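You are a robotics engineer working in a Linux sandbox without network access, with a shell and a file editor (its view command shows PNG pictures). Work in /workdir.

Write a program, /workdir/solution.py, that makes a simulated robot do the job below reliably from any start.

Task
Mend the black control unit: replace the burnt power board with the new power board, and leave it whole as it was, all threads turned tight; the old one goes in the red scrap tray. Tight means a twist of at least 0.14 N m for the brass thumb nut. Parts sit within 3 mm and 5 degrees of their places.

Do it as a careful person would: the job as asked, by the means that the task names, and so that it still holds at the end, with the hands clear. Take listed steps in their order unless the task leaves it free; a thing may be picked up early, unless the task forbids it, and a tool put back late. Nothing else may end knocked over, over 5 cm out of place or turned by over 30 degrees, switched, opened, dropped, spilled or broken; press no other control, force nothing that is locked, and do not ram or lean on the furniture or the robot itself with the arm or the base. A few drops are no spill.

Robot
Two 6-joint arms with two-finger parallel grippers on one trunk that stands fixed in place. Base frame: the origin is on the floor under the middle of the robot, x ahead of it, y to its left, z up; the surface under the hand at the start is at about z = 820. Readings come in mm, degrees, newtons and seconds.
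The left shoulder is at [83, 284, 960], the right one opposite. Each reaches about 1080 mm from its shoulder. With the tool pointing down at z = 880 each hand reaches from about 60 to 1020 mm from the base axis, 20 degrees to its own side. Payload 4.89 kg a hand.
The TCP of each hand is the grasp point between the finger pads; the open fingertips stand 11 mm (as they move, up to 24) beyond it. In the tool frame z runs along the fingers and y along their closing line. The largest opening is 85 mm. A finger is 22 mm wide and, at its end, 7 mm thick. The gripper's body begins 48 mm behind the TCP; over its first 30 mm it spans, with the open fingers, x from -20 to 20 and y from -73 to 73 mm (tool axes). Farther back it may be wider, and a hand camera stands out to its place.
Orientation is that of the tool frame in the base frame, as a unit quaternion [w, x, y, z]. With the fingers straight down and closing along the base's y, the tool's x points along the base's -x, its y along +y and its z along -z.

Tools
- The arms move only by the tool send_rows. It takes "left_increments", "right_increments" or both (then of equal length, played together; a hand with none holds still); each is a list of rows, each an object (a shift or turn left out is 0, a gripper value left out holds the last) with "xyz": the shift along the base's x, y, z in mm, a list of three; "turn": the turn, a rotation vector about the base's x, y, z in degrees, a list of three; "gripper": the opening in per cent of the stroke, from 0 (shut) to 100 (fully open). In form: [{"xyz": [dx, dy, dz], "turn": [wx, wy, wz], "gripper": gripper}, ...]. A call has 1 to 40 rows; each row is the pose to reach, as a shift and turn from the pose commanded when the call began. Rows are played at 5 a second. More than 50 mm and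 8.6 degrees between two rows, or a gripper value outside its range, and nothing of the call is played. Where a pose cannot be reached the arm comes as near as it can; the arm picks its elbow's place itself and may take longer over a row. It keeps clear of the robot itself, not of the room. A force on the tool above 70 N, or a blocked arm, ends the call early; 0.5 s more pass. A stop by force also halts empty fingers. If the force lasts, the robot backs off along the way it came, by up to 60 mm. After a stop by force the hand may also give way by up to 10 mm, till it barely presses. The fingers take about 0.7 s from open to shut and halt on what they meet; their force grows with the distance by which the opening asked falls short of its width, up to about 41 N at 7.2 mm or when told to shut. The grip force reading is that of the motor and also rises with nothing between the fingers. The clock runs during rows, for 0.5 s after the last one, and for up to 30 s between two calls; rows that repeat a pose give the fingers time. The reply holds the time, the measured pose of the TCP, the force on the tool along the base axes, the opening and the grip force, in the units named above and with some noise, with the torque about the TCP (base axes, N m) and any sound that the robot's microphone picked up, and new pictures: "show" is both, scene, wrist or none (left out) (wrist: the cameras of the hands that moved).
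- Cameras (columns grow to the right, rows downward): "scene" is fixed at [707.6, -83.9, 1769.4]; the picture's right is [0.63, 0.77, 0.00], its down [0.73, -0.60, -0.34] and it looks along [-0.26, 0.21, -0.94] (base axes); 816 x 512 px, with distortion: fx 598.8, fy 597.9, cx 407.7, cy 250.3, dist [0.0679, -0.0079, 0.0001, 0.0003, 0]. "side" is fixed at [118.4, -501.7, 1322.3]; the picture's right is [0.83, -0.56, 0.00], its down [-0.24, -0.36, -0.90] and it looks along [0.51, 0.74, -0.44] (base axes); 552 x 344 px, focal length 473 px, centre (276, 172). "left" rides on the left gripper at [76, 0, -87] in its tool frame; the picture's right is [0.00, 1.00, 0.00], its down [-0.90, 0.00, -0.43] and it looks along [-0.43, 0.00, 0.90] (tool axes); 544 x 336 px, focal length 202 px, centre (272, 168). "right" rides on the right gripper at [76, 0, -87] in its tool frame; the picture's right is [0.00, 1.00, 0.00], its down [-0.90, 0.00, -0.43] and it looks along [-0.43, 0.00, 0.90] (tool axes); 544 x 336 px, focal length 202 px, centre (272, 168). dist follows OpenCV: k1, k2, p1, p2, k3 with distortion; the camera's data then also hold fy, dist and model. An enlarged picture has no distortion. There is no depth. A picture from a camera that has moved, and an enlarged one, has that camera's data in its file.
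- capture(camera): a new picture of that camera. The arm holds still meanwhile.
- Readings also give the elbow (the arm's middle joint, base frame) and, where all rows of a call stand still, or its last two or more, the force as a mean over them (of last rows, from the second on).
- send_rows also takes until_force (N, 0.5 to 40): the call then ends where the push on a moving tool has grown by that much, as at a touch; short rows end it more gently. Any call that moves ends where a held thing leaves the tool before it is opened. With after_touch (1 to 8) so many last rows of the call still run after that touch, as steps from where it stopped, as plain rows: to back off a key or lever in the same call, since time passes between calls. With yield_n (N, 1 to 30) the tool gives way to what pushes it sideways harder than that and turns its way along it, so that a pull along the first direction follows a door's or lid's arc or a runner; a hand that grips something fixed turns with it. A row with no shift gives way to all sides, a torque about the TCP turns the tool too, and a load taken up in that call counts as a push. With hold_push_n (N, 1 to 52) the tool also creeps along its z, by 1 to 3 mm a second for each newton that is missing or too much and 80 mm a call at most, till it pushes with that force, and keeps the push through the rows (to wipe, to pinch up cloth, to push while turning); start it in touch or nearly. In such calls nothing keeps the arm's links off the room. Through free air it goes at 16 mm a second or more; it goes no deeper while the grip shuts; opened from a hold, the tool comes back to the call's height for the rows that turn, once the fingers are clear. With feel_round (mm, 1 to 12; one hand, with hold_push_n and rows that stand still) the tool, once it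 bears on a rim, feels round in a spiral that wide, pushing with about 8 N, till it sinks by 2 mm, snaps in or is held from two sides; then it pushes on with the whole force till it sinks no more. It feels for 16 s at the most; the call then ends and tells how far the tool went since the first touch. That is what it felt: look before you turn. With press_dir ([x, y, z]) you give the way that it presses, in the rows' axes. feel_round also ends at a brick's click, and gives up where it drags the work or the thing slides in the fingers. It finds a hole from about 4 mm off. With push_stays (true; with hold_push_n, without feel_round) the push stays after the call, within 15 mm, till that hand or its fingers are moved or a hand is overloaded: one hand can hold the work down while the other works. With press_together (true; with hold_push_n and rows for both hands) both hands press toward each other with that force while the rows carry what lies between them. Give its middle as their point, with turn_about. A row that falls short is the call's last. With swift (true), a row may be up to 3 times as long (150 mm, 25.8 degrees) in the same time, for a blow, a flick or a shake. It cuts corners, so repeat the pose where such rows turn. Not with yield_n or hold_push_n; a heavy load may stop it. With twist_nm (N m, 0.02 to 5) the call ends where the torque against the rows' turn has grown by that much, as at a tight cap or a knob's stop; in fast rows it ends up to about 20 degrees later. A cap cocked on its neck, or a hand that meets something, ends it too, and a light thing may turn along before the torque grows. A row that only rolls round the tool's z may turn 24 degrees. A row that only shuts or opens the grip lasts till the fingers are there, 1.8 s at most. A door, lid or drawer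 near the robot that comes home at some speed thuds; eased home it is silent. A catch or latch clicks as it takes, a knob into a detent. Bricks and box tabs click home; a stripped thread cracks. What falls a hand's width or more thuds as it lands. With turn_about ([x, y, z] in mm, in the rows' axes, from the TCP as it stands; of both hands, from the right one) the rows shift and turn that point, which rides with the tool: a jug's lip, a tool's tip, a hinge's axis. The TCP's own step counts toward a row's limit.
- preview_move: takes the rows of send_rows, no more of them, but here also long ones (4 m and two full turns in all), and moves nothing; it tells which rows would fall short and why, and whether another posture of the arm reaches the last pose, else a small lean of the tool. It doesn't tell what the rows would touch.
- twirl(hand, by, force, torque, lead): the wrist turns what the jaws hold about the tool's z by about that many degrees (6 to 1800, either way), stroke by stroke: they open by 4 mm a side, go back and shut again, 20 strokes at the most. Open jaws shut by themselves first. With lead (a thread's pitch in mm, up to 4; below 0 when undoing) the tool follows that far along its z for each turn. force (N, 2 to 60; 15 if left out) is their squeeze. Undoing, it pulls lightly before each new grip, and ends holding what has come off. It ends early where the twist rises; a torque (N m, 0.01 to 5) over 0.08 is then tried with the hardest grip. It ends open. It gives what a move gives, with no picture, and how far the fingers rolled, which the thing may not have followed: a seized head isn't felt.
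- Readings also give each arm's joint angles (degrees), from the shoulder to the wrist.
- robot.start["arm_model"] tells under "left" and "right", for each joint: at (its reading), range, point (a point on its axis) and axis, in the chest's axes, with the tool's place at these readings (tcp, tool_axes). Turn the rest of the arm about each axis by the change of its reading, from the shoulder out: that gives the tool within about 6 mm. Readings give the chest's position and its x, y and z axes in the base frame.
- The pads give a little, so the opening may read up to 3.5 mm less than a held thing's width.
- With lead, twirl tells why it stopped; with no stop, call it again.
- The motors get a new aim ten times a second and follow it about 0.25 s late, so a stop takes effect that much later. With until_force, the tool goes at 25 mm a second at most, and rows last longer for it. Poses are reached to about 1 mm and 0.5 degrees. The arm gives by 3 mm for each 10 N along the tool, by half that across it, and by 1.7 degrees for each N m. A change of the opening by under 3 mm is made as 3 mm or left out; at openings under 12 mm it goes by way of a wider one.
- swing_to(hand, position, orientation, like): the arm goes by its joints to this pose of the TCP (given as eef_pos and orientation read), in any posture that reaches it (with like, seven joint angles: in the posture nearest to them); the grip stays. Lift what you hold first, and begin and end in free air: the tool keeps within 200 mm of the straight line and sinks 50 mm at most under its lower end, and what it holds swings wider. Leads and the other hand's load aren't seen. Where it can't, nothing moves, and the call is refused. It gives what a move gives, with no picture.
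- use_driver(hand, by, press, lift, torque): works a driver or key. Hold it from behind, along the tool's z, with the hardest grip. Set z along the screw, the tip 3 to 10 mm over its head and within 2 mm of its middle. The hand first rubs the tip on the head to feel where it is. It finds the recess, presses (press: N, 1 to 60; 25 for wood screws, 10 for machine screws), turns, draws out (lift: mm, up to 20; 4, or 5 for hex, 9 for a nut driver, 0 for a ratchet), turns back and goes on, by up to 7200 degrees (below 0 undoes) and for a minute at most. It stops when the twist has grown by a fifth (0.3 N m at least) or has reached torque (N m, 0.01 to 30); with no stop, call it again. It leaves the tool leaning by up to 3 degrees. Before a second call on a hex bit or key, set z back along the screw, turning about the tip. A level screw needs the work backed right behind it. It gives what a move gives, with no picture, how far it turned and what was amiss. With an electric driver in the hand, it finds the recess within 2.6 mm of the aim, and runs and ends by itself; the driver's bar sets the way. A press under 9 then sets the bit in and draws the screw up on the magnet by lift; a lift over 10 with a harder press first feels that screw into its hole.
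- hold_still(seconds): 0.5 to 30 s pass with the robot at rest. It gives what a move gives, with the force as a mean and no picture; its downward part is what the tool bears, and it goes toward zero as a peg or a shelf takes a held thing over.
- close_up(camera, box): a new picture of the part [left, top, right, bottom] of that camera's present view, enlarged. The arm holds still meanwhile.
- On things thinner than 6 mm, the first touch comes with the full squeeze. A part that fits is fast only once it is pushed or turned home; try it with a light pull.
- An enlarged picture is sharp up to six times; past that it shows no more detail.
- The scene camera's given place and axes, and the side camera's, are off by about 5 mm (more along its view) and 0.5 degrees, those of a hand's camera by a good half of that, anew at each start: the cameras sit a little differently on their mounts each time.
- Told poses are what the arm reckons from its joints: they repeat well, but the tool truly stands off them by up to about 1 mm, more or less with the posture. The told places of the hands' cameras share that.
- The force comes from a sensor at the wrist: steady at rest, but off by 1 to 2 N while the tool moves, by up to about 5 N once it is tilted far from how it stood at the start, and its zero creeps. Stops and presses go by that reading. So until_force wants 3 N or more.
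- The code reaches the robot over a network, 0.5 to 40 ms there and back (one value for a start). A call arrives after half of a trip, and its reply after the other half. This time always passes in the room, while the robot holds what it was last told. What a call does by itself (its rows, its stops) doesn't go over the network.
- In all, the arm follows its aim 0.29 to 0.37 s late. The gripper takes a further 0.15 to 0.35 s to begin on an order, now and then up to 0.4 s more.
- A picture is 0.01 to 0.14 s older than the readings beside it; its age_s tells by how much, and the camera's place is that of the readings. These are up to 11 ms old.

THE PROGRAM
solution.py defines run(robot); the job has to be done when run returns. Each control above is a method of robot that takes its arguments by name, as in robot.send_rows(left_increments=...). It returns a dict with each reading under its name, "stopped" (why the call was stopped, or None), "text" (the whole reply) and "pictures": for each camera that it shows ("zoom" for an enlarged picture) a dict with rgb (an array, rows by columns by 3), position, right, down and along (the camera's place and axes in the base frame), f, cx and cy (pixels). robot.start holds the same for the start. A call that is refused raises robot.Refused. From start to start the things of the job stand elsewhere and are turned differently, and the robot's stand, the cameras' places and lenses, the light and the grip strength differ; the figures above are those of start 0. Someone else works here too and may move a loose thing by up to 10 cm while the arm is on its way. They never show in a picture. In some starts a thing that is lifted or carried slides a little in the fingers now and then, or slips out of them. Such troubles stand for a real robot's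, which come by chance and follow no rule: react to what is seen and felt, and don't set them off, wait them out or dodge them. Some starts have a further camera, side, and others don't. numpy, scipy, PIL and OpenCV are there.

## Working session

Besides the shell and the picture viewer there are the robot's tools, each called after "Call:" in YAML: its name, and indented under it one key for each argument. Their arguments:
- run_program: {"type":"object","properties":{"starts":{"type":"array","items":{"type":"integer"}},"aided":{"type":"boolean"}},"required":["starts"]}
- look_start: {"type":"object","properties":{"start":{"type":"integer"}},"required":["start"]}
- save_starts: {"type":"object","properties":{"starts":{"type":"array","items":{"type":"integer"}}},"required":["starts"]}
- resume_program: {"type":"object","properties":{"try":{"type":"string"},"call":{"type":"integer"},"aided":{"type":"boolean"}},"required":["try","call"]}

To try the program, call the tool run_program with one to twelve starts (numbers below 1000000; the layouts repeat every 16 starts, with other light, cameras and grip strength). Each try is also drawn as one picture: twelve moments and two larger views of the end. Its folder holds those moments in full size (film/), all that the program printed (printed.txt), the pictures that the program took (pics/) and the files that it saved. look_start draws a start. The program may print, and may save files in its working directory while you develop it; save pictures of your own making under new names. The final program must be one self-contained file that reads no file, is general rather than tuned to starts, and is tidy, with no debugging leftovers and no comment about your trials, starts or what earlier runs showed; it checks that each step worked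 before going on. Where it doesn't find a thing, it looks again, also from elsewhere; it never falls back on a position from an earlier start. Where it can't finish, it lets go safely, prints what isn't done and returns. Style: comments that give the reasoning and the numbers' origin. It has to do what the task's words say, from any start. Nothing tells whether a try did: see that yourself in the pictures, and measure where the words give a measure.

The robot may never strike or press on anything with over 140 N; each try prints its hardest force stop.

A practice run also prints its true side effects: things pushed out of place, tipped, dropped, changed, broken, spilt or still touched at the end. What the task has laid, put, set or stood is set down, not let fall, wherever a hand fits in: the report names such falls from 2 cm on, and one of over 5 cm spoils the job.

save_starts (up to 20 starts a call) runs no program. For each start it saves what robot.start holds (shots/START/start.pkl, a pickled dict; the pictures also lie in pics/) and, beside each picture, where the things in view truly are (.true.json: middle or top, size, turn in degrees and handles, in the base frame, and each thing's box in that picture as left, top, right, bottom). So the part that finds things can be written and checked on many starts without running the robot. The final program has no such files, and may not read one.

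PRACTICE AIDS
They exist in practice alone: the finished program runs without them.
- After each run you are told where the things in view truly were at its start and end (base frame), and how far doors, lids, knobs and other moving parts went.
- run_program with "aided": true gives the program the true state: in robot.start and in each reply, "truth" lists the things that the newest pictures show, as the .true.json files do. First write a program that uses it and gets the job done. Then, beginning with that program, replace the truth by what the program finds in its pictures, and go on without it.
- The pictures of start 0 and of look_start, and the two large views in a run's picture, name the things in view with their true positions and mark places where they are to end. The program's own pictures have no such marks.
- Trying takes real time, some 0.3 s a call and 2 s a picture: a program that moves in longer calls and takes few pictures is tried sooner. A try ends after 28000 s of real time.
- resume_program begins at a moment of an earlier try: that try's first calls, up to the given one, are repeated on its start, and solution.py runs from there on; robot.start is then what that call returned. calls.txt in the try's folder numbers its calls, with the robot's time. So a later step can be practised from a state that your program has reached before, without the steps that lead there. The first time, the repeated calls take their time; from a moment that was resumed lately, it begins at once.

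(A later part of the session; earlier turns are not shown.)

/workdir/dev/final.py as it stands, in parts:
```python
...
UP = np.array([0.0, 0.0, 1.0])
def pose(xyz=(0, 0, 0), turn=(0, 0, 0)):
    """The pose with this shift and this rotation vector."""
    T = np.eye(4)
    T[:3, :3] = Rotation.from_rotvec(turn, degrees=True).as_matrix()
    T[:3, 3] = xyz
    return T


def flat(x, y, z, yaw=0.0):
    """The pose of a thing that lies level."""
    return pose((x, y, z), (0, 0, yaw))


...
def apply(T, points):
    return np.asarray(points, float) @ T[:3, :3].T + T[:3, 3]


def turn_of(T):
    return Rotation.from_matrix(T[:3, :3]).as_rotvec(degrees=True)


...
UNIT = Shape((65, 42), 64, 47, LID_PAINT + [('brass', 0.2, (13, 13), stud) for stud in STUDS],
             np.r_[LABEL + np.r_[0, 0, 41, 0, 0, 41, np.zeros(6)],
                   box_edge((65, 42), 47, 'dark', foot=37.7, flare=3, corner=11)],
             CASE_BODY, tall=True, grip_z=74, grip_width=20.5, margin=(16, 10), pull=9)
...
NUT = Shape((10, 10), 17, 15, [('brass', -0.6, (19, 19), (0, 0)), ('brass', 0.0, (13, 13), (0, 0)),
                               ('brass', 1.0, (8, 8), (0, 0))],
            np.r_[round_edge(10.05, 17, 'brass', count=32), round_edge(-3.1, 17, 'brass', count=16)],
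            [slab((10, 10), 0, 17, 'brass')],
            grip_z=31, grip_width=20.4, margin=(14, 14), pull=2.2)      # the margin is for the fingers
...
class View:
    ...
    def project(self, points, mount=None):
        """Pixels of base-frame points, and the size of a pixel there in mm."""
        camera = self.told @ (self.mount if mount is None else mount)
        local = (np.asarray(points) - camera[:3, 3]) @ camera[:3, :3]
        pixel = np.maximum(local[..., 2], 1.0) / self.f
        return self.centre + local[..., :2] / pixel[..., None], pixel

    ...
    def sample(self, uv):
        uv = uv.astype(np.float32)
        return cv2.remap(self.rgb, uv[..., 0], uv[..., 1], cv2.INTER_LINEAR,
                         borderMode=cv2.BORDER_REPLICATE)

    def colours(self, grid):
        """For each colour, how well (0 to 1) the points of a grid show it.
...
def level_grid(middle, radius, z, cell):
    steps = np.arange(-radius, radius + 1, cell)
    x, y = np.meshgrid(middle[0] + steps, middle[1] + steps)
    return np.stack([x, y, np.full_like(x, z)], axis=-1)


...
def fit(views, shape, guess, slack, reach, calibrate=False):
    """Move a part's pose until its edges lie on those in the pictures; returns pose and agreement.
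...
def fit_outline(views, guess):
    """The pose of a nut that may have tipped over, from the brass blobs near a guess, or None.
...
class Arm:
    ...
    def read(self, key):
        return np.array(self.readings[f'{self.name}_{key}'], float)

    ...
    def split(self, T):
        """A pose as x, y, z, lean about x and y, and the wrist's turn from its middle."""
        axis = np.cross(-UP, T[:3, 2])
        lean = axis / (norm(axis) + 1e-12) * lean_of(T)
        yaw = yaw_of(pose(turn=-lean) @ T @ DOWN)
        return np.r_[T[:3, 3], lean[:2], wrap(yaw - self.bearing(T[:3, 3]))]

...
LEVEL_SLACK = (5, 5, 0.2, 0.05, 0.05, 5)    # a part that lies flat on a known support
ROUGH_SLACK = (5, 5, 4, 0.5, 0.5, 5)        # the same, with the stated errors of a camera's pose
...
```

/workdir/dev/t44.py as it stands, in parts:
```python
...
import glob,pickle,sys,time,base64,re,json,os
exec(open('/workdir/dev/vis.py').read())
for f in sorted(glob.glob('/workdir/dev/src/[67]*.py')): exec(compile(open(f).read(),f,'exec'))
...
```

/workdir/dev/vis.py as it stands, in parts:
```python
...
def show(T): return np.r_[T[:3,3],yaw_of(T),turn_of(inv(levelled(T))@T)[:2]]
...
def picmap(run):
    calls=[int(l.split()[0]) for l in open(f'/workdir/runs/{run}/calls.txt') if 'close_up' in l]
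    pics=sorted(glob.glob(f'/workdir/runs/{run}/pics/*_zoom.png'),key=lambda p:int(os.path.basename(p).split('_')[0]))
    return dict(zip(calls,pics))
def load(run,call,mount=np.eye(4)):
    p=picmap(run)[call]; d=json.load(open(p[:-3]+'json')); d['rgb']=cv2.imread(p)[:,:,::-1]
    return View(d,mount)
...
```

View /workdir/runs/044_start306/film.png

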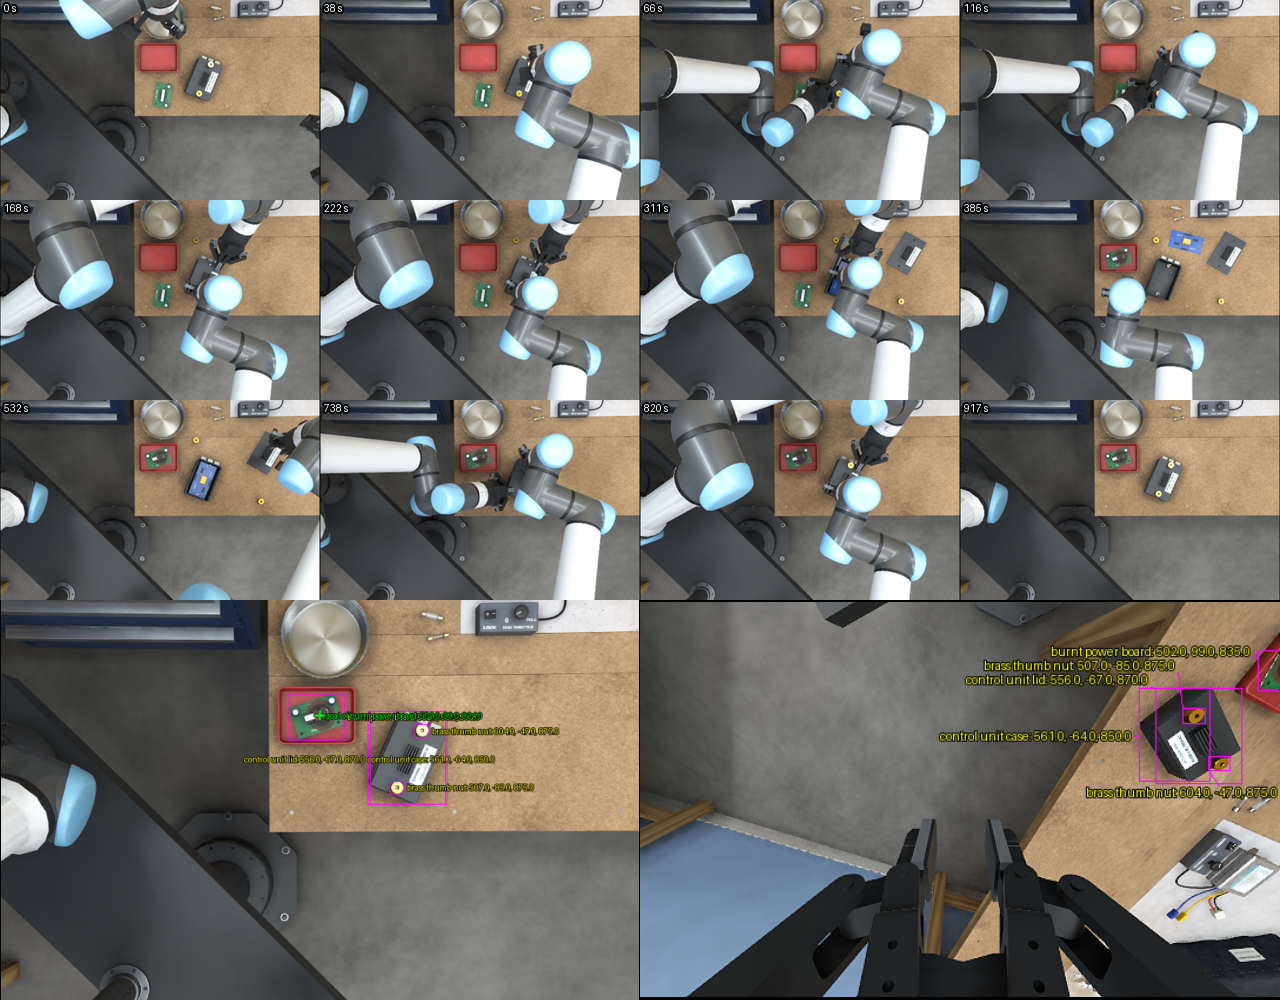

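Call:
run_program:
  starts: [312,313,314,315,328,329,330,331,316,320,323,335]

```text
start 312: the program ran to its end; ended at 821 s after 388 calls; force stops 0; side effects: none; picture: runs/045_start312/film.png
truly, at the start (base frame, mm): control unit case middle [787.0, -122.0, 850.0], turned -15.0 degrees; new power board middle [616.0, -53.0, 831.0], turned 6.0 degrees; control unit lid middle [781.0, -120.0, 870.0], turned -15.0 degrees; brass thumb nut middle [731.0, -107.0, 875.0], turned -15.0 degrees; brass thumb nut middle [831.0, -134.0, 875.0], turned -15.0 degrees; ctl scrap top [459.0, 58.0, 824.0], turned -45.0 degrees; steel parts dish middle [608.0, 184.0, 841.0], turned -45.0 degrees; soft paint brush middle [750.0, 255.0, 828.0], turned -37.0 degrees; red scrap tray middle [459.0, 58.0, 831.0], turned -45.0 degrees; smoky glass fuse middle [770.0, 79.0, 825.0], turned -59.0 degrees; clear glass fuse middle [751.0, 46.0, 825.0], turned -33.0 degrees; wash bowl middle [788.0, 392.0, 854.0], turned -45.0 degrees; power lock switch middle [830.0, 8.0, 853.0], turned to -13.0 degrees (shut -13.0, open 13.0); lab beaker middle [898.0, 233.0, 867.0], turned -45.0 degrees; throttle knob middle [865.0, -26.0, 860.0], turned to 0.0 degrees (shut 0.0, open 230.0); test throttle box middle [852.0, -18.0, 834.0], turned -45.0 degrees
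truly, at the end (base frame, mm): control unit case middle [786.0, -124.0, 850.0], turned -17.0 degrees; new power board middle [780.0, -121.0, 835.0], turned -17.0 degrees; control unit lid middle [780.0, -122.0, 870.0], turned -17.0 degrees; brass thumb nut middle [730.0, -107.0, 875.0], turned 63.0 degrees; brass thumb nut middle [830.0, -137.0, 875.0], turned -160.0 degrees; burnt power board middle [458.0, 58.0, 835.0], turned -28.0 degrees; ctl scrap top [459.0, 58.0, 824.0], turned -45.0 degrees
truly, parts that move: power lock switch turns from -13 (shut) to 13 (open) degrees: -13 at the start, -13 to -13 on the way, -13 at the end; throttle knob turns from 0 (shut) to 230 (open) degrees: 0 at the start, 0 to 0 on the way, 0 at the end

start 313: the program ran to its end; ended at 754 s after 456 calls; force stops 0; side effects: none; picture: runs/045_start313/film.png
truly, at the start (base frame, mm): control unit case middle [747.0, -153.0, 850.0], turned -106.0 degrees; new power board middle [646.0, -1.0, 831.0], turned 38.0 degrees; control unit lid middle [749.0, -147.0, 870.0], turned -106.0 degrees; brass thumb nut middle [764.0, -97.0, 875.0], turned -106.0 degrees; brass thumb nut middle [735.0, -197.0, 875.0], turned -106.0 degrees; ctl scrap top [735.0, 141.0, 824.0], turned -96.0 degrees; red scrap tray middle [735.0, 141.0, 831.0], turned -96.0 degrees
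truly, at the end (base frame, mm): control unit case middle [748.0, -155.0, 850.0], turned -106.0 degrees; new power board middle [751.0, -150.0, 835.0], turned -106.0 degrees; control unit lid middle [751.0, -148.0, 870.0], turned -106.0 degrees; brass thumb nut middle [858.0, 16.0, 828.0], turned -159.0 degrees; brass thumb nut middle [736.0, -199.0, 875.0], turned 153.0 degrees; burnt power board middle [731.0, 143.0, 835.0], turned -78.0 degrees; ctl scrap top [735.0, 141.0, 824.0], turned -96.0 degrees
truly, parts that move: throttle knob turns from 0 (shut) to 230 (open) degrees: 0 at the start, 0 to 0 on the way, 0 at the end; power lock switch turns from -13 (shut) to 13 (open) degrees: -13 at the start, -13 to -13 on the way, -13 at the end
Trying again: the second thumb nut is not in the fingers.
Trying again: it is not clear how the second thumb nut lies.
Trying again: it is not clear how the second thumb nut lies.
Trying again: it is not clear how the second thumb nut lies.
Trying again: it is not clear how the second thumb nut lies.
Trying again: it is not clear how the second thumb nut lies.
Trying again: it is not clear how the second thumb nut lies.
Stopped: it is not clear how the second thumb nut lies. Not done: screw the second thumb nut tight; put the unit back

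start 314: the program ran to its end; ended at 777 s after 390 calls; force stops 0; side effects: none; picture: runs/045_start314/film.png
truly, at the start (base frame, mm): control unit case middle [594.0, -71.0, 850.0], turned -16.0 degrees; new power board middle [446.0, -11.0, 831.0], turned 151.0 degrees; control unit lid middle [587.0, -69.0, 870.0], turned -16.0 degrees; brass thumb nut middle [537.0, -55.0, 875.0], turned -16.0 degrees; brass thumb nut middle [637.0, -84.0, 875.0], turned -16.0 degrees; ctl scrap top [502.0, 99.0, 824.0], turned -45.0 degrees; steel parts dish middle [608.0, 184.0, 841.0], turned -45.0 degrees; red scrap tray middle [502.0, 99.0, 831.0], turned -45.0 degrees; soft paint brush middle [749.0, 255.0, 828.0], turned -37.0 degrees; clear glass fuse middle [751.0, 47.0, 825.0], turned -33.0 degrees; smoky glass fuse middle [770.0, 79.0, 825.0], turned -59.0 degrees
truly, at the end (base frame, mm): control unit case middle [593.0, -73.0, 850.0], turned -17.0 degrees; new power board middle [587.0, -70.0, 835.0], turned -17.0 degrees; control unit lid middle [587.0, -71.0, 870.0], turned -16.0 degrees; brass thumb nut middle [537.0, -56.0, 875.0], turned -180.0 degrees; brass thumb nut middle [637.0, -86.0, 875.0], turned -92.0 degrees; burnt power board middle [501.0, 99.0, 835.0], turned -27.0 degrees; ctl scrap top [502.0, 99.0, 824.0], turned -45.0 degrees
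truly, parts that move: power lock switch turns from -13 (shut) to 13 (open) degrees: -13 at the start, -13 to -13 on the way, -13 at the end; throttle knob turns from 0 (shut) to 230 (open) degrees: 0 at the start, 0 to 0 on the way, 0 at the end

start 315: the program ran to its end; ended at 870 s after 397 calls; force stops 0; side effects: none; picture: runs/045_start315/film.png
truly, at the start (base frame, mm): control unit case middle [635.0, -159.0, 850.0], turned -48.0 degrees; new power board middle [650.0, -23.0, 831.0], turned 128.0 degrees; control unit lid middle [630.0, -154.0, 870.0], turned -48.0 degrees; brass thumb nut middle [596.0, -115.0, 875.0], turned -48.0 degrees; brass thumb nut middle [665.0, -192.0, 875.0], turned -48.0 degrees; ctl scrap top [459.0, 21.0, 824.0], turned 85.0 degrees; steel parts dish middle [608.0, 184.0, 841.0], turned -45.0 degrees; red scrap tray middle [459.0, 21.0, 831.0], turned 85.0 degrees; clear glass fuse middle [751.0, 47.0, 825.0], turned -33.0 degrees; smoky glass fuse middle [770.0, 79.0, 825.0], turned -59.0 degrees; power lock switch middle [830.0, 9.0, 853.0], turned to -13.0 degrees (shut -13.0, open 13.0); soft paint brush middle [749.0, 255.0, 828.0], turned -37.0 degrees; throttle knob middle [865.0, -26.0, 860.0], turned to 0.0 degrees (shut 0.0, open 230.0); test throttle box middle [852.0, -17.0, 834.0], turned -45.0 degrees; lab beaker middle [898.0, 234.0, 867.0], turned -45.0 degrees
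truly, at the end (base frame, mm): control unit case middle [639.0, -160.0, 850.0], turned -52.0 degrees; new power board middle [636.0, -156.0, 835.0], turned -53.0 degrees; control unit lid middle [636.0, -155.0, 870.0], turned -52.0 degrees; brass thumb nut middle [603.0, -115.0, 875.0], turned -29.0 degrees; brass thumb nut middle [668.0, -196.0, 875.0], turned -118.0 degrees; burnt power board middle [460.0, 22.0, 835.0], turned -78.0 degrees; ctl scrap top [459.0, 21.0, 824.0], turned 85.0 degrees
truly, parts that move: power lock switch turns from -13 (shut) to 13 (open) degrees: -13 at the start, -13 to -13 on the way, -13 at the end; throttle knob turns from 0 (shut) to 230 (open) degrees: 0 at the start, 0 to 0 on the way, 0 at the end

start 328: the program ran to its end; ended at 877 s after 397 calls; force stops 0; side effects: none; picture: runs/045_start328/film.png
truly, at the start (base frame, mm): control unit case middle [787.0, -122.0, 850.0], turned -15.0 degrees; new power board middle [616.0, -53.0, 831.0], turned 6.0 degrees; control unit lid middle [781.0, -120.0, 870.0], turned -15.0 degrees; brass thumb nut middle [731.0, -107.0, 875.0], turned -15.0 degrees; brass thumb nut middle [831.0, -134.0, 875.0], turned -15.0 degrees; ctl scrap top [459.0, 58.0, 824.0], turned -45.0 degrees; steel parts dish middle [608.0, 184.0, 841.0], turned -45.0 degrees; soft paint brush middle [750.0, 255.0, 828.0], turned -37.0 degrees; red scrap tray middle [459.0, 58.0, 831.0], turned -45.0 degrees; wash bowl middle [788.0, 392.0, 854.0], turned -45.0 degrees; smoky glass fuse middle [770.0, 79.0, 825.0], turned -59.0 degrees; clear glass fuse middle [751.0, 46.0, 825.0], turned -33.0 degrees; lab beaker middle [898.0, 233.0, 867.0], turned -45.0 degrees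; power lock switch middle [830.0, 8.0, 853.0], turned to -13.0 degrees (shut -13.0, open 13.0)
truly, at the end (base frame, mm): control unit case middle [785.0, -125.0, 850.0], turned -19.0 degrees; new power board middle [778.0, -122.0, 835.0], turned -19.0 degrees; control unit lid middle [779.0, -124.0, 870.0], turned -19.0 degrees; brass thumb nut middle [729.0, -106.0, 875.0], turned 38.0 degrees; brass thumb nut middle [828.0, -140.0, 875.0], turned -75.0 degrees; burnt power board middle [458.0, 58.0, 835.0], turned -28.0 degrees; ctl scrap top [459.0, 58.0, 824.0], turned -45.0 degrees
truly, parts that move: power lock switch turns from -13 (shut) to 13 (open) degrees: -13 at the start, -13 to -13 on the way, -13 at the end; throttle knob turns from 0 (shut) to 230 (open) degrees: 0 at the start, 0 to 0 on the way, 0 at the end

start 329: the program ran to its end; ended at 763 s after 380 calls; force stops 0; side effects: none; picture: runs/045_start329/film.png
truly, at the start (base frame, mm): control unit case middle [747.0, -153.0, 850.0], turned -106.0 degrees; new power board middle [646.0, -1.0, 831.0], turned 38.0 degrees; control unit lid middle [749.0, -147.0, 870.0], turned -106.0 degrees; brass thumb nut middle [764.0, -97.0, 875.0], turned -106.0 degrees; brass thumb nut middle [735.0, -197.0, 875.0], turned -106.0 degrees; ctl scrap top [735.0, 141.0, 824.0], turned -96.0 degrees; red scrap tray middle [735.0, 141.0, 831.0], turned -96.0 degrees
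truly, at the end (base frame, mm): control unit case middle [749.0, -152.0, 850.0], turned -107.0 degrees; new power board middle [752.0, -145.0, 835.0], turned -106.0 degrees; control unit lid middle [751.0, -146.0, 870.0], turned -107.0 degrees; brass thumb nut middle [766.0, -96.0, 875.0], turned 145.0 degrees; brass thumb nut middle [736.0, -196.0, 875.0], turned -175.0 degrees; burnt power board middle [735.0, 144.0, 835.0], turned -78.0 degrees; ctl scrap top [735.0, 141.0, 824.0], turned -96.0 degrees
truly, parts that move: throttle knob turns from 0 (shut) to 230 (open) degrees: 0 at the start, 0 to 0 on the way, 0 at the end; power lock switch turns from -13 (shut) to 13 (open) degrees: -13 at the start, -13 to -13 on the way, -13 at the end

start 330: the program ran to its end; ended at 906 s after 519 calls; force stops 0; side effects: none; picture: runs/045_start330/film.png
truly, at the start (base frame, mm): control unit case middle [594.0, -71.0, 850.0], turned -16.0 degrees; new power board middle [446.0, -11.0, 831.0], turned 151.0 degrees; control unit lid middle [587.0, -70.0, 870.0], turned -16.0 degrees; brass thumb nut middle [537.0, -55.0, 875.0], turned -16.0 degrees; brass thumb nut middle [637.0, -84.0, 875.0], turned -16.0 degrees; ctl scrap top [502.0, 99.0, 824.0], turned -45.0 degrees; steel parts dish middle [608.0, 184.0, 841.0], turned -45.0 degrees; red scrap tray middle [502.0, 99.0, 831.0], turned -45.0 degrees; clear glass fuse middle [751.0, 46.0, 825.0], turned -33.0 degrees; soft paint brush middle [750.0, 255.0, 828.0], turned -37.0 degrees; smoky glass fuse middle [770.0, 79.0, 825.0], turned -59.0 degrees; power lock switch middle [830.0, 8.0, 853.0], turned to -13.0 degrees (shut -13.0, open 13.0)
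truly, at the end (base frame, mm): control unit case middle [595.0, -74.0, 850.0], turned -14.0 degrees; new power board middle [589.0, -72.0, 835.0], turned -14.0 degrees; control unit lid middle [588.0, -72.0, 870.0], turned -15.0 degrees; brass thumb nut middle [538.0, -59.0, 875.0], turned -111.0 degrees; brass thumb nut middle [639.0, -85.0, 875.0], turned -165.0 degrees; burnt power board middle [502.0, 99.0, 835.0], turned -27.0 degrees; ctl scrap top [502.0, 99.0, 824.0], turned -45.0 degrees
truly, parts that move: power lock switch turns from -13 (shut) to 13 (open) degrees: -13 at the start, -13 to -13 on the way, -13 at the end; throttle knob turns from 0 (shut) to 230 (open) degrees: 0 at the start, 0 to 0 on the way, 0 at the end
Trying again: the hand camera could not be calibrated.
Trying again: the first thumb nut is not in the fingers.

start 331: the program ran to its end; ended at 847 s after 398 calls; force stops 0; side effects: none; picture: runs/045_start331/film.png
truly, at the start (base frame, mm): control unit case middle [635.0, -159.0, 850.0], turned -48.0 degrees; new power board middle [650.0, -23.0, 831.0], turned 128.0 degrees; control unit lid middle [630.0, -154.0, 870.0], turned -48.0 degrees; brass thumb nut middle [596.0, -115.0, 875.0], turned -48.0 degrees; brass thumb nut middle [665.0, -193.0, 875.0], turned -48.0 degrees; ctl scrap top [459.0, 21.0, 824.0], turned 85.0 degrees; steel parts dish middle [608.0, 184.0, 841.0], turned -45.0 degrees; red scrap tray middle [459.0, 21.0, 831.0], turned 85.0 degrees; clear glass fuse middle [751.0, 46.0, 825.0], turned -33.0 degrees; smoky glass fuse middle [770.0, 79.0, 825.0], turned -59.0 degrees; soft paint brush middle [750.0, 255.0, 828.0], turned -37.0 degrees; power lock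 switch middle [830.0, 8.0, 853.0], turned to -13.0 degrees (shut -13.0, open 13.0); throttle knob middle [865.0, -26.0, 860.0], turned to 0.0 degrees (shut 0.0, open 230.0); test throttle box middle [852.0, -18.0, 834.0], turned -45.0 degrees; lab beaker middle [898.0, 233.0, 867.0], turned -45.0 degrees
truly, at the end (base frame, mm): control unit case middle [635.0, -155.0, 850.0], turned -49.0 degrees; new power board middle [631.0, -149.0, 835.0], turned -49.0 degrees; control unit lid middle [631.0, -150.0, 870.0], turned -49.0 degrees; brass thumb nut middle [597.0, -110.0, 875.0], turned -69.0 degrees; brass thumb nut middle [665.0, -189.0, 875.0], turned -114.0 degrees; burnt power board middle [456.0, 21.0, 835.0], turned -77.0 degrees; ctl scrap top [459.0, 21.0, 824.0], turned 85.0 degrees
truly, parts that move: power lock switch turns from -13 (shut) to 13 (open) degrees: -13 at the start, -13 to -13 on the way, -13 at the end; throttle knob turns from 0 (shut) to 230 (open) degrees: 0 at the start, 0 to 0 on the way, 0 at the end

start 316: the program ran to its end; ended at 985 s after 477 calls; force stops 0; side effects: none; picture: runs/045_start316/film.png
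truly, at the start (base frame, mm): control unit case middle [905.0, -175.0, 850.0], turned -63.0 degrees; new power board middle [960.0, -21.0, 831.0], turned 6.0 degrees; control unit lid middle [902.0, -169.0, 870.0], turned -63.0 degrees; brass thumb nut middle [878.0, -123.0, 875.0], turned -63.0 degrees; brass thumb nut middle [926.0, -215.0, 875.0], turned -63.0 degrees; ctl scrap top [897.0, 141.0, 824.0], turned 81.0 degrees; red scrap tray middle [897.0, 141.0, 831.0], turned 81.0 degrees
truly, at the end (base frame, mm): control unit case middle [890.0, -179.0, 850.0], turned -74.0 degrees; new power board middle [889.0, -172.0, 835.0], turned -74.0 degrees; control unit lid middle [888.0, -173.0, 870.0], turned -74.0 degrees; brass thumb nut middle [873.0, -123.0, 875.0], turned -104.0 degrees; brass thumb nut middle [902.0, -223.0, 875.0], turned 166.0 degrees; burnt power board middle [894.0, 140.0, 835.0], turned -117.0 degrees; ctl scrap top [897.0, 141.0, 824.0], turned 81.0 degrees
truly, parts that move: throttle knob turns from 0 (shut) to 230 (open) degrees: 0 at the start, 0 to 0 on the way, 0 at the end; power lock switch turns from -13 (shut) to 13 (open) degrees: -13 at the start, -13 to -13 on the way, -13 at the end

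start 320: the program ran to its end; ended at 800 s after 394 calls; force stops 0; side effects: none; picture: runs/045_start320/film.png
truly, at the start (base frame, mm): control unit case middle [671.0, 37.0, 850.0], turned -67.0 degrees; new power board middle [493.0, -34.0, 831.0], turned -34.0 degrees; control unit lid middle [668.0, 43.0, 870.0], turned -67.0 degrees; brass thumb nut middle [647.0, 90.0, 875.0], turned -67.0 degrees; brass thumb nut middle [689.0, -5.0, 875.0], turned -67.0 degrees; ctl scrap top [469.0, 194.0, 824.0], turned -47.0 degrees; steel parts dish middle [573.0, 290.0, 841.0], turned -45.0 degrees; soft paint brush middle [714.0, 361.0, 828.0], turned -37.0 degrees; wash bowl middle [753.0, 499.0, 854.0], turned -45.0 degrees; lab beaker middle [863.0, 339.0, 867.0], turned -45.0 degrees; smoky glass fuse middle [735.0, 185.0, 825.0], turned -59.0 degrees; red scrap tray middle [469.0, 194.0, 831.0], turned -47.0 degrees; clear glass fuse middle [716.0, 152.0, 825.0], turned -33.0 degrees; scrubbing brush middle [887.0, 442.0, 837.0], turned -25.0 degrees; power lock switch middle [795.0, 114.0, 853.0], turned to -13.0 degrees (shut -13.0, open 13.0)
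truly, at the end (base frame, mm): control unit case middle [667.0, 37.0, 850.0], turned -67.0 degrees; new power board middle [665.0, 43.0, 835.0], turned -67.0 degrees; control unit lid middle [665.0, 43.0, 870.0], turned -66.0 degrees; brass thumb nut middle [644.0, 91.0, 875.0], turned 4.0 degrees; brass thumb nut middle [685.0, -4.0, 875.0], turned 141.0 degrees; burnt power board middle [468.0, 193.0, 835.0], turned -47.0 degrees; ctl scrap top [469.0, 194.0, 824.0], turned -47.0 degrees; steel parts dish middle [573.0, 290.0, 841.0], turned -45.0 degrees; red scrap tray middle [469.0, 194.0, 831.0], turned -47.0 degrees
truly, parts that move: power lock switch turns from -13 (shut) to 13 (open) degrees: -13 at the start, -13 to -13 on the way, -13 at the end; throttle knob turns from 0 (shut) to 230 (open) degrees: 0 at the start, 0 to 0 on the way, 0 at the end

start 323: the program ran to its end; ended at 937 s after 460 calls; force stops 0; side effects: none; picture: runs/045_start323/film.png
truly, at the start (base frame, mm): control unit case middle [833.0, -84.0, 850.0], turned -65.0 degrees; new power board middle [786.0, 139.0, 831.0], turned -116.0 degrees; control unit lid middle [830.0, -78.0, 870.0], turned -65.0 degrees; brass thumb nut middle [808.0, -31.0, 875.0], turned -65.0 degrees; brass thumb nut middle [852.0, -125.0, 875.0], turned -65.0 degrees; ctl scrap top [900.0, 89.0, 824.0], turned -92.0 degrees
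truly, at the end (base frame, mm): control unit case middle [831.0, -85.0, 850.0], turned -65.0 degrees; new power board middle [829.0, -79.0, 835.0], turned -65.0 degrees; control unit lid middle [829.0, -79.0, 870.0], turned -65.0 degrees; brass thumb nut middle [807.0, -32.0, 875.0], turned -133.0 degrees; brass thumb nut middle [850.0, -126.0, 875.0], turned 140.0 degrees; burnt power board middle [900.0, 86.0, 835.0], turned -74.0 degrees; ctl scrap top [900.0, 89.0, 824.0], turned -92.0 degrees
truly, parts that move: power lock switch turns from -13 (shut) to 13 (open) degrees: -13 at the start, -13 to -13 on the way, -13 at the end; throttle knob turns from 0 (shut) to 230 (open) degrees: 0 at the start, 0 to 0 on the way, 0 at the end
Trying again: the logic board is not in the fingers.

start 335: the program ran to its end; ended at 1336 s after 1814 calls; force stops 0; side effects: none; picture: runs/045_start335/film.png
truly, at the start (base frame, mm): control unit case middle [704.0, -73.0, 850.0], turned 28.0 degrees; new power board middle [558.0, -24.0, 831.0], turned -88.0 degrees; control unit lid middle [699.0, -76.0, 870.0], turned 28.0 degrees; brass thumb nut middle [653.0, -101.0, 875.0], turned 28.0 degrees; brass thumb nut middle [745.0, -51.0, 875.0], turned 28.0 degrees; ctl scrap top [467.0, 73.0, 824.0], turned -150.0 degrees; steel parts dish middle [643.0, 219.0, 841.0], turned -45.0 degrees; red scrap tray middle [467.0, 73.0, 831.0], turned -150.0 degrees; clear glass fuse middle [787.0, 82.0, 825.0], turned -33.0 degrees; soft paint brush middle [785.0, 290.0, 828.0], turned -37.0 degrees; smoky glass fuse middle [805.0, 115.0, 825.0], turned -59.0 degrees; power lock switch middle [866.0, 44.0, 853.0], turned to -13.0 degrees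 (shut -13.0, open 13.0); wash bowl middle [824.0, 428.0, 854.0], turned -45.0 degrees
truly, at the end (base frame, mm): control unit case middle [704.0, -73.0, 850.0], turned 29.0 degrees; new power board middle [559.0, -24.0, 831.0], turned -88.0 degrees; control unit lid middle [699.0, -76.0, 870.0], turned 29.0 degrees; brass thumb nut middle [162.0, -31.0, 56.0], turned 34.0 degrees; brass thumb nut middle [821.0, -13.0, 828.0], turned 15.0 degrees; ctl scrap top [467.0, 73.0, 824.0], turned -150.0 degrees
truly, parts that move: power lock switch turns from -13 (shut) to 13 (open) degrees: -13 at the start, -13 to -13 on the way, -13 at the end; throttle knob turns from 0 (shut) to 230 (open) degrees: 0 at the start, 0 to 0 on the way, 0 at the end
Trying again: the first thumb nut is not in the fingers.
Trying again: the second thumb nut is not in the fingers.
Trying again: the second thumb nut is nowhere to be seen.
Trying again: the second thumb nut cannot be seen clearly.
Trying again: the second thumb nut is nowhere to be seen.
Trying again: the second thumb nut is nowhere to be seen.
Trying again: the second thumb nut is nowhere to be seen.
Trying again: the second thumb nut is nowhere to be seen.
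Stopped: the second thumb nut is nowhere to be seen. Not done: take off the second thumb nut; take off the lid; take out the logic board; lay the burnt power board in the scrap tray; fit the new power board; plug in the logic board; put on the lid; screw the first thumb nut tight; screw the second thumb nut tight; put the unit back
```

```bash
cd /workdir; ls runs/045_start313/pics | grep png | tail -32 | tr '\n' ' '; echo; grep -n close_up runs/045_start313/calls.txt | tail -60 | awk '{printf "%s ", $1}'; echo; cat dev/vis.py
```

```text
460_zoom.png 461_zoom.png 462_zoom.png 464_zoom.png 465_zoom.png 466_zoom.png 468_zoom.png 469_zoom.png 470_zoom.png 472_zoom.png 473_zoom.png 474_zoom.png 476_zoom.png 477_zoom.png 478_zoom.png 480_zoom.png 481_zoom.png 482_zoom.png 484_zoom.png 486_zoom.png 487_zoom.png 488_zoom.png 490_zoom.png 492_zoom.png 493_zoom.png 494_zoom.png 496_zoom.png 497_zoom.png 498_zoom.png 500_zoom.png 501_zoom.png 502_zoom.png 
374:374 375:375 377:377 379:379 380:380 381:381 383:383 384:384 385:385 387:387 388:388 389:389 391:391 392:392 393:393 395:395 396:396 397:397 399:399 400:400 401:401 403:403 404:404 405:405 407:407 409:409 410:410 411:411 413:413 414:414 415:415 417:417 418:418 419:419 421:421 422:422 423:423 425:425 426:426 427:427 429:429 430:430 431:431 433:433 434:434 435:435 437:437 439:439 440:440 441:441 443:443 445:445 446:446 447:447 449:449 450:450 451:451 453:453 454:454 455:455 
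import glob,pickle,sys
for f in sorted(glob.glob('/workdir/dev/src/[0-5]*.py')): exec(compile(open(f).read(),f,'exec'))
np.set_printoptions(precision=2,suppress=True,linewidth=170)
def L(n): return pickle.load(open('/workdir/runs/'+n+'.pkl','rb'))
def overlay(view,shape,T,reach=1.,k=2):
    edges=clear_edges(view,shape,T)
    im=cv2.resize(view.rgb[:,:,::-1].astype(np.uint8),None,fx=k,fy=k,interpolation=cv2.INTER_CUBIC)
    m=match_edges(view,edges,T,reach); e=edge_misfit(view,m,T); tol=max(1.5,.4/view.project(T[:3,3])[1])
    for p in view.project(apply(T,m[0]))[0]: cv2.circle(im,tuple(np.int32(np.clip((p+.5)*k,-9e3,9e3))),2,(0,0,255),-1)
    for p,r in zip(m[1][m[4]],e[m[4]]): cv2.circle(im,tuple(np.int32((p+.5)*k)),2,(0,255,0) if abs(r)<tol else (255,0,255),-1)
    return im
def sheet(ims,cols,name,w=816):
    h=int(w*336/544); ims=[cv2.resize(i,(w,h),interpolation=cv2.INTER_AREA) for i in ims]
    while len(ims)%cols: ims.append(np.zeros_like(ims[0]))
    cv2.imwrite(name,np.vstack([np.hstack(ims[i:i+cols]) for i in range(0,len(ims),cols)]))
def show(T): return np.r_[T[:3,3],yaw_of(T),turn_of(inv(levelled(T))@T)[:2]]
import json,os
def picmap(run):
    calls=[int(l.split()[0]) for l in open(f'/workdir/runs/{run}/calls.txt') if 'close_up' in l]
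    pics=sorted(glob.glob(f'/workdir/runs/{run}/pics/*_zoom.png'),key=lambda p:int(os.path.basename(p).split('_')[0]))
    return dict(zip(calls,pics))
def load(run,call,mount=np.eye(4)):
    p=picmap(run)[call]; d=json.load(open(p[:-3]+'json')); d['rgb']=cv2.imread(p)[:,:,::-1]
    return View(d,mount)
def fits(run): return pickle.load(open(f'/workdir/runs/{run}/fits.pkl','rb'))
def fitim(run,call,k=2,which=-1):
    f=[f for f in fits(run) if f['calls'][0]==call][which]
    return overlay(load(run,call,f['mount']),globals()[f['shape']],f['T'],k=k)
```

View /workdir/runs/045_start313/film.png

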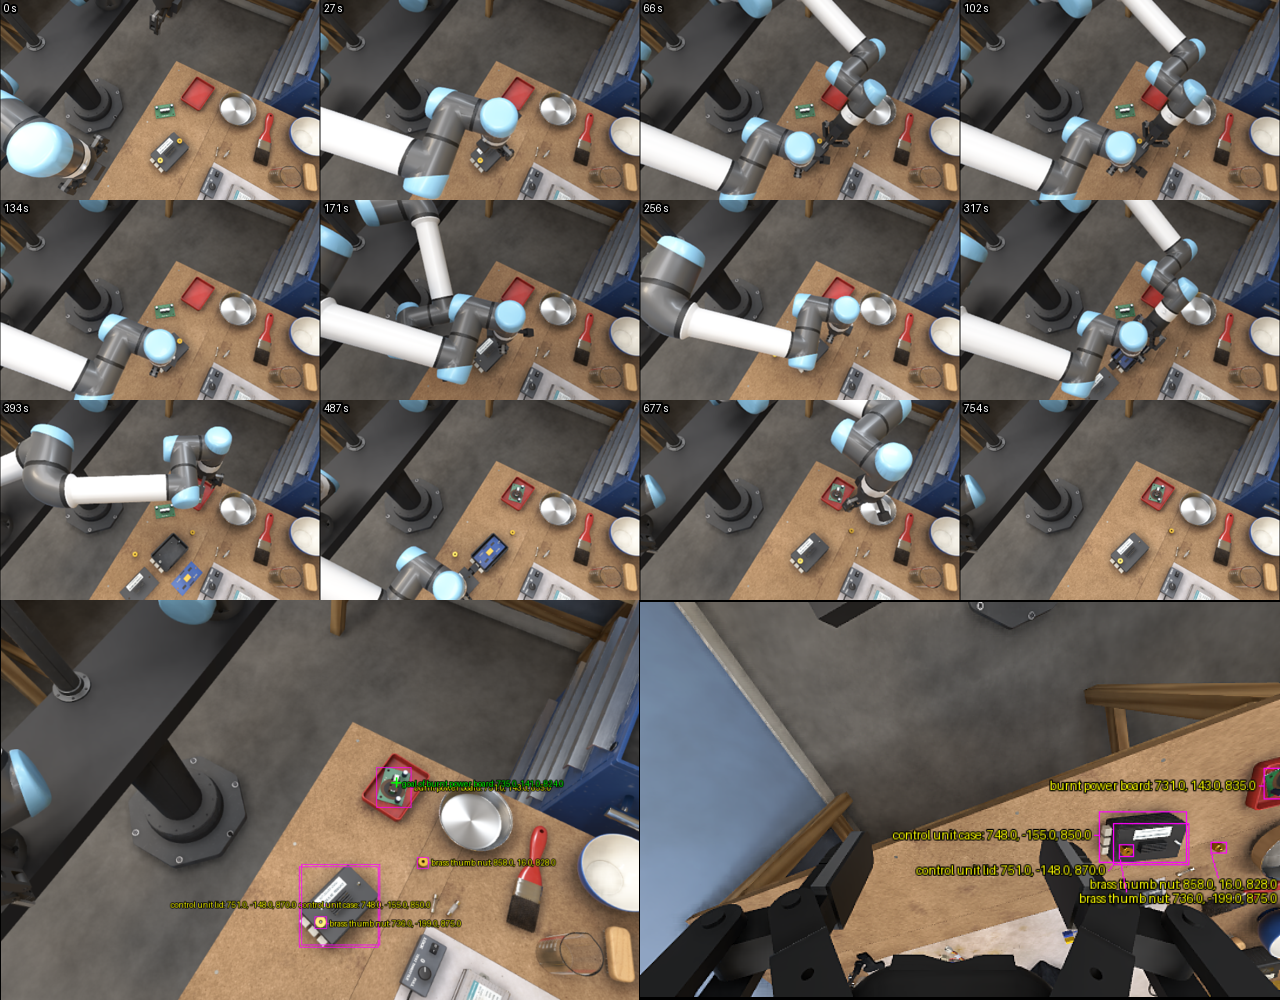

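```bash
cd /workdir/dev; sed -n 340,385p ../runs/045_start313/calls.txt | awk '{printf "%s:%s:%s ", $1,$2,substr($4,1,1)}'; python - <<'E'
exec(open('/workdir/dev/vis.py').read())
m=picmap('045_start313'); cs=[c for c in m if 345<c<392][-24:]
ims=[]
for c in cs:
    im=cv2.resize(cv2.imread(m[c]),(270,167)); cv2.putText(im,str(c),(3,18),0,.6,(255,255,255),2); ims.append(im)
while len(ims)%6: ims.append(ims[0]*0)
cv2.imwrite('a.png',np.vstack([np.hstack(ims[i:i+6]) for i in range(0,len(ims),6)]))
E
```

```text
340:649.3:s 341:650.8:s 342:652.4:s 343:654.6:s 344:654.6:c 345:654.7:c 346:654.8:c 347:658.9:s 348:663.3:s 349:663.3:c 350:666.8:s 351:666.8:c 352:667.1:c 353:667.1:c 354:669.3:s 355:669.3:c 356:669.4:c 357:669.4:c 358:672.6:s 359:672.6:c 360:672.7:c 361:672.7:c 362:676.6:s 363:676.6:c 364:679.2:s 365:679.2:c 366:679.5:c 367:679.5:c 368:681.7:s 369:681.7:c 370:681.8:c 371:681.8:c 372:685.0:s 373:685.0:c 374:685.1:c 375:685.1:c 376:689.0:s 377:689.0:c 378:691.5:s 379:691.5:c 380:691.8:c 381:691.9:c 382:694.0:s 383:694.0:c 384:694.1:c 385:694.1:c 
```

View /workdir/dev/a.png

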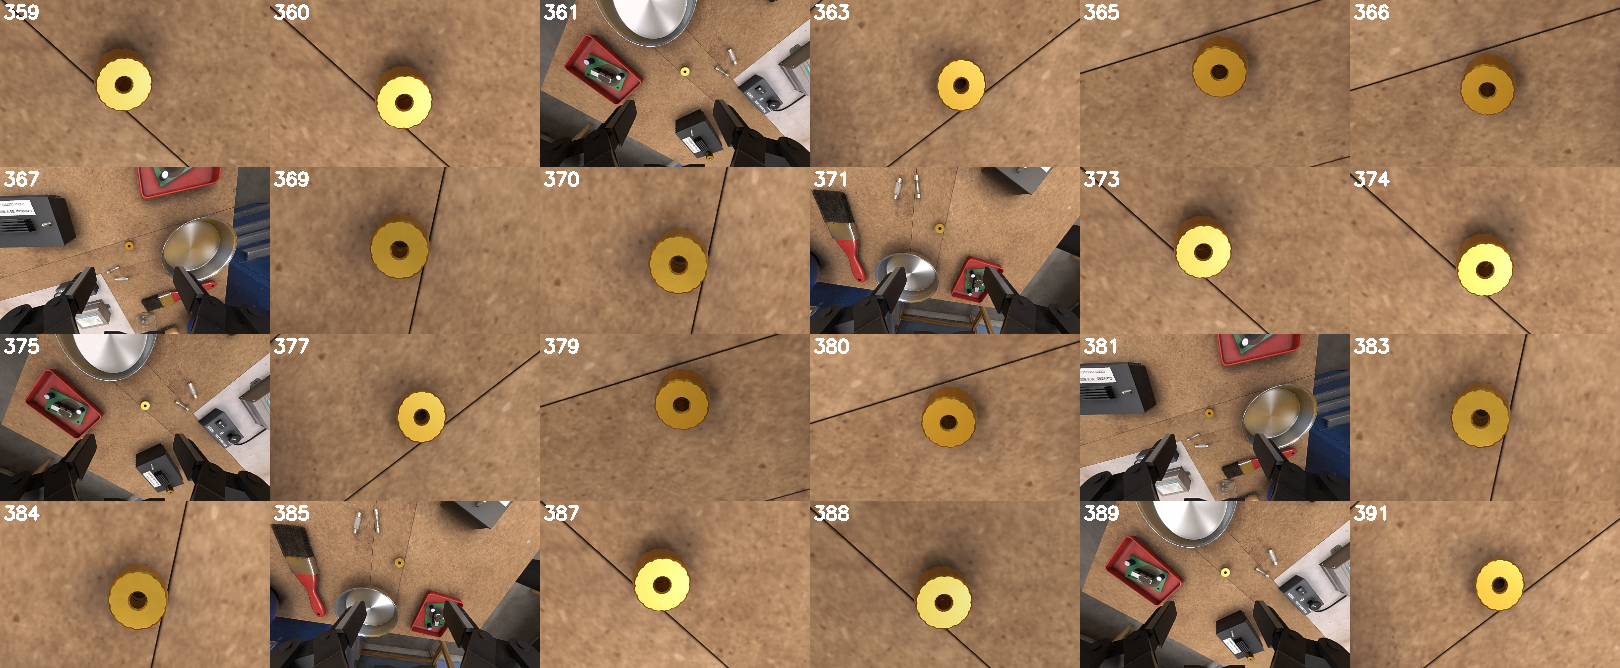

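```bash
cd /workdir/dev; cat > t45.py <<'E'
exec(open('/workdir/dev/vis.py').read())
run='045_start313'
m=picmap(run)
print(json.load(open(m[366][:-3]+'json')))
for cs in ((352,356,360),(366,370,374),(380,384,388)):
    vs=[load(run,c) for c in cs]; across=[];ends=[]
    for v in vs:
        T,q=fit([v],NUT,flat(858,16,820),ROUGH_SLACK,6); top=apply(T,UP*NUT.face); way=top-v.told[:3,3]
        across.append(np.eye(3)-np.outer(way,way)/(way@way)); ends.append(across[-1]@top); print(' ',v.told[:3,3],show(T)[:3],round(q,2), 'single', fit_outline([v],T) is not None)
    p=np.linalg.solve(sum(across),sum(ends)); print(p,[round(norm(a@p-e),2) for a,e in zip(across,ends)])
    R=fit_outline(vs,pose(p-top)@T); print(None if R is None else show(R))
E
python t45.py
```

```text
{'position': [772.9, 56.1, 1057.0], 'right': [0.2991, 0.9543, -0.0018], 'down': [0.8625, -0.2695, 0.4285], 'along': [0.4084, -0.1298, -0.9036], 'f': 1208.0, 'cx': 346.7, 'cy': 233.8, 'age_s': 0.042}
  [ 772.8   55.8 1057.4] [855.38  15.53 825.49] 0.81 single True
  [ 862.2  -41.  1057.8] [861.48   9.78 826.2 ] 0.77 single True
  [ 901.1   84.9 1056.9] [863.51  18.31 825.94] 0.77 single True
[861.08  13.26 825.68] [np.float64(0.48), np.float64(0.37), np.float64(0.41)]
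None
  [ 772.9   56.1 1057. ] [854.99  15.94 826.37] 0.81 single True
  [ 861.8  -41.2 1057.3] [861.61  10.26 824.22] 0.77 single True
  [ 901.4   84.4 1057. ] [863.66  18.43 826.45] 0.83 single True
[861.16  13.34 825.55] [np.float64(0.39), np.float64(0.46), np.float64(0.36)]
None
  [ 772.5   56.2 1056.9] [855.13  15.79 826.16] 0.86 single True
  [ 861.6  -40.9 1057.2] [861.49   9.59 826.14] 0.79 single True
  [ 901.1   84.9 1056.7] [863.42  18.27 825.79] 0.78 single True
[861.1   13.22 825.51] [np.float64(0.35), np.float64(0.38), np.float64(0.49)]
None
```

```bash
cd /workdir/dev; cat > t45.py <<'E'
exec(open('/workdir/dev/vis.py').read())
run='045_start313'
m=picmap(run)
early=[c for c in m if c<50]
print([(c,round(load(run,c).told[2,3]),round(load(run,c).f)) for c in early])
E
python t45.py
```

```text
[(2, 1728, 565), (3, 1728, 2255), (4, 1728, 565), (5, 1728, 3361), (6, 1728, 565), (7, 1728, 2620), (9, 1067, 422), (10, 1067, 202), (11, 1066, 422), (13, 1117, 202), (15, 1117, 202), (17, 1116, 202), (19, 1116, 202), (21, 1117, 202), (23, 1117, 202), (24, 1728, 565), (26, 1019, 369), (27, 1019, 202), (28, 1019, 345), (30, 1117, 530), (32, 1117, 530), (34, 1117, 499), (36, 1117, 482), (38, 1019, 322), (40, 1019, 338), (42, 1019, 361), (44, 1019, 361)]
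```

```bash
cd /workdir/dev; cat > t45.py <<'E'
exec(open('/workdir/dev/vis.py').read())
run='045_start313'
vs=[load(run,c) for c in (32,34,36,38,40,42)]
T,q=fit(vs,UNIT,flat(749,-147,820,-106),LEVEL_SLACK,8,calibrate=True); M=vs[0].mount; print(show(T),q,M[:3,3],turn_of(M))
for cs in ((352,356,360),(366,370,374)):
    vs=[load(run,c,M) for c in cs]; across=[];ends=[]
    for v in vs:
        T,q=fit([v],NUT,flat(858,16,820),LEVEL_SLACK,6); top=apply(T,UP*NUT.face); way=top-v.told[:3,3]
        across.append(np.eye(3)-np.outer(way,way)/(way@way)); ends.append(across[-1]@top); R=fit_outline([v],T); print(' ',v.told[:3,3],show(T)[:3],round(q,2), 'single', None if R is None else show(R))
    p=np.linalg.solve(sum(across),sum(ends)); print(p,[round(norm(a@p-e),2) for a,e in zip(across,ends)])
    R=fit_outline(vs,pose(p-top)@T); print(None if R is None else show(R))
ims=[]
for v in vs:
    grid=level_grid((858,16,830),40,830,.4); ims.append(np.hstack([v.sample(v.project(grid)[0]).astype(np.uint8)[:,:,::-1],np.dstack([np.uint8(255*v.colours(grid)['brass or glare'])]*3)]))
cv2.imwrite('a.png',np.hstack(ims))
E
python t45.py
```

```text
[ 748.81 -148.12  820.   -106.22    0.     -0.03] 0.8372747747747747 [1.59 3.38 1.93] [-0.04  0.1  -0.08]
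  [ 772.8   55.8 1057.4] [861.43  15.39 820.  ] 0.54 single [862.36  15.18 820.    -0.     0.     0.  ]
  [ 862.2  -41.  1057.8] [858.69  14.49 820.  ] 0.49 single [858.6   15.31 820.     0.     0.     0.  ]
  [ 901.1   84.9 1056.9] [860.85  12.6  820.02] 0.56 single [860.37  11.8  820.02   0.     0.     0.  ]
[860.2   14.35 837.07] [np.float64(1.47), np.float64(1.53), np.float64(1.48)]
None
  [ 772.9   56.1 1057. ] [861.41  15.61 820.01] 0.58 single [862.37  15.44 820.01   0.     0.     0.  ]
  [ 861.8  -41.2 1057.3] [858.86  14.58 820.01] 0.53 single [858.54  15.43 820.01  -0.     0.     0.  ]
  [ 901.4   84.4 1057. ] [860.91  12.63 820.02] 0.52 single [860.5   11.83 820.02   0.     0.     0.  ]
[860.29  14.46 836.96] [np.float64(1.55), np.float64(1.45), np.float64(1.54)]
None
```

View /workdir/dev/a.png

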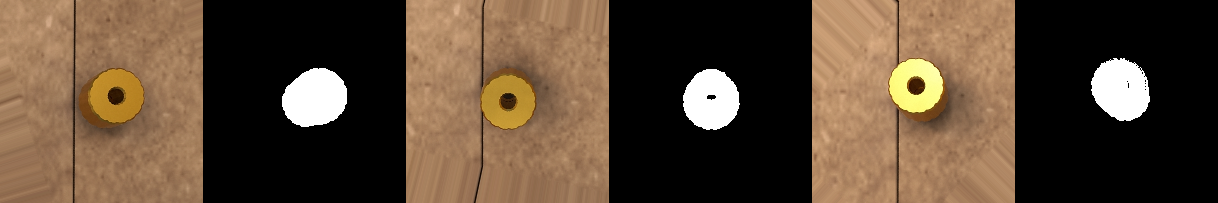

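```bash
cd /workdir/dev; python - <<'E'
exec(open('/workdir/dev/vis.py').read())
run='045_start335'; m=picmap(run)
t={int(l.split()[0]):float(l.split()[1]) for l in open(f'/workdir/runs/{run}/calls.txt') if l[0].isdigit()}
cs=[c for c in m if 60<c<260]
print([(c,t[c]) for c in cs][:70])
E
ls ../runs/045_start335/film
```

```text
[(61, 116.4), (71, 133.4), (72, 133.4), (73, 133.5), (76, 141.0), (77, 141.2), (78, 141.2), (80, 142.5), (81, 142.7), (82, 142.7), (84, 144.8), (85, 144.9), (86, 145.0), (88, 148.0), (89, 148.2), (90, 148.2), (93, 156.3), (94, 156.5), (95, 156.6), (100, 165.8), (105, 172.9), (112, 185.2), (114, 187.8), (116, 188.9), (117, 188.9), (118, 188.9), (120, 191.0), (121, 191.1), (122, 191.1), (124, 194.2), (125, 194.3), (126, 194.3), (128, 196.7), (136, 213.0), (149, 273.8), (159, 291.2), (160, 291.5), (162, 293.6), (164, 295.9), (166, 298.1), (167, 298.4), (168, 298.9), (169, 299.2), (170, 299.5), (171, 299.7), (172, 300.0), (173, 300.5), (174, 300.8), (175, 301.0), (176, 301.3), (178, 303.6), (179, 303.9), (180, 304.2), (181, 304.4), (182, 304.7), (184, 306.8), (185, 307.1), (186, 307.4), (187, 307.7), (188, 307.9), (190, 311.0), (191, 311.4), (192, 311.6), (193, 311.9), (194, 312.2), (196, 315.3), (197, 315.8), (198, 316.1), (199, 316.3), (200, 316.6)]
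00_0s.png
01_37s.png
02_99s.png
03_145s.png
04_211s.png
05_304s.png
06_468s.png
07_646s.png
08_799s.png
09_935s.png
10_1154s.png
11_1336s.png
```

```bash
cd /workdir/dev; sed -n 149,161p ../runs/045_start335/calls.txt | awk '{printf "%s:%s:%s ", $1,$2,substr($4,1,1)}'; python - <<'E'
exec(open('/workdir/dev/vis.py').read())
run='045_start335'; m=picmap(run)
ims=[cv2.resize(cv2.imread(p),(500,310)) for p in (f'/workdir/runs/{run}/film/04_211s.png',m[149],m[159],m[160],m[166],f'/workdir/runs/{run}/film/05_304s.png')]
for c in (149,159,160): print(c,load(run,c).told[:3,3])
cv2.imwrite('a.png',np.vstack([np.hstack(ims[i:i+3]) for i in range(0,len(ims),3)]))
E
```

```text
149:273.8:c 150:275.7:s 151:277.5:s 152:278.9:s 153:281.3:s 154:282.8:s 155:284.0:s 156:287.4:s 157:289.3:s 158:291.2:s 159:291.2:c 160:291.5:c 161:293.6:s 149 [728.8 -97.  991.2]
159 [ 431.   -79.2 1067.3]
160 [ 431.   -79.2 1067.3]
```

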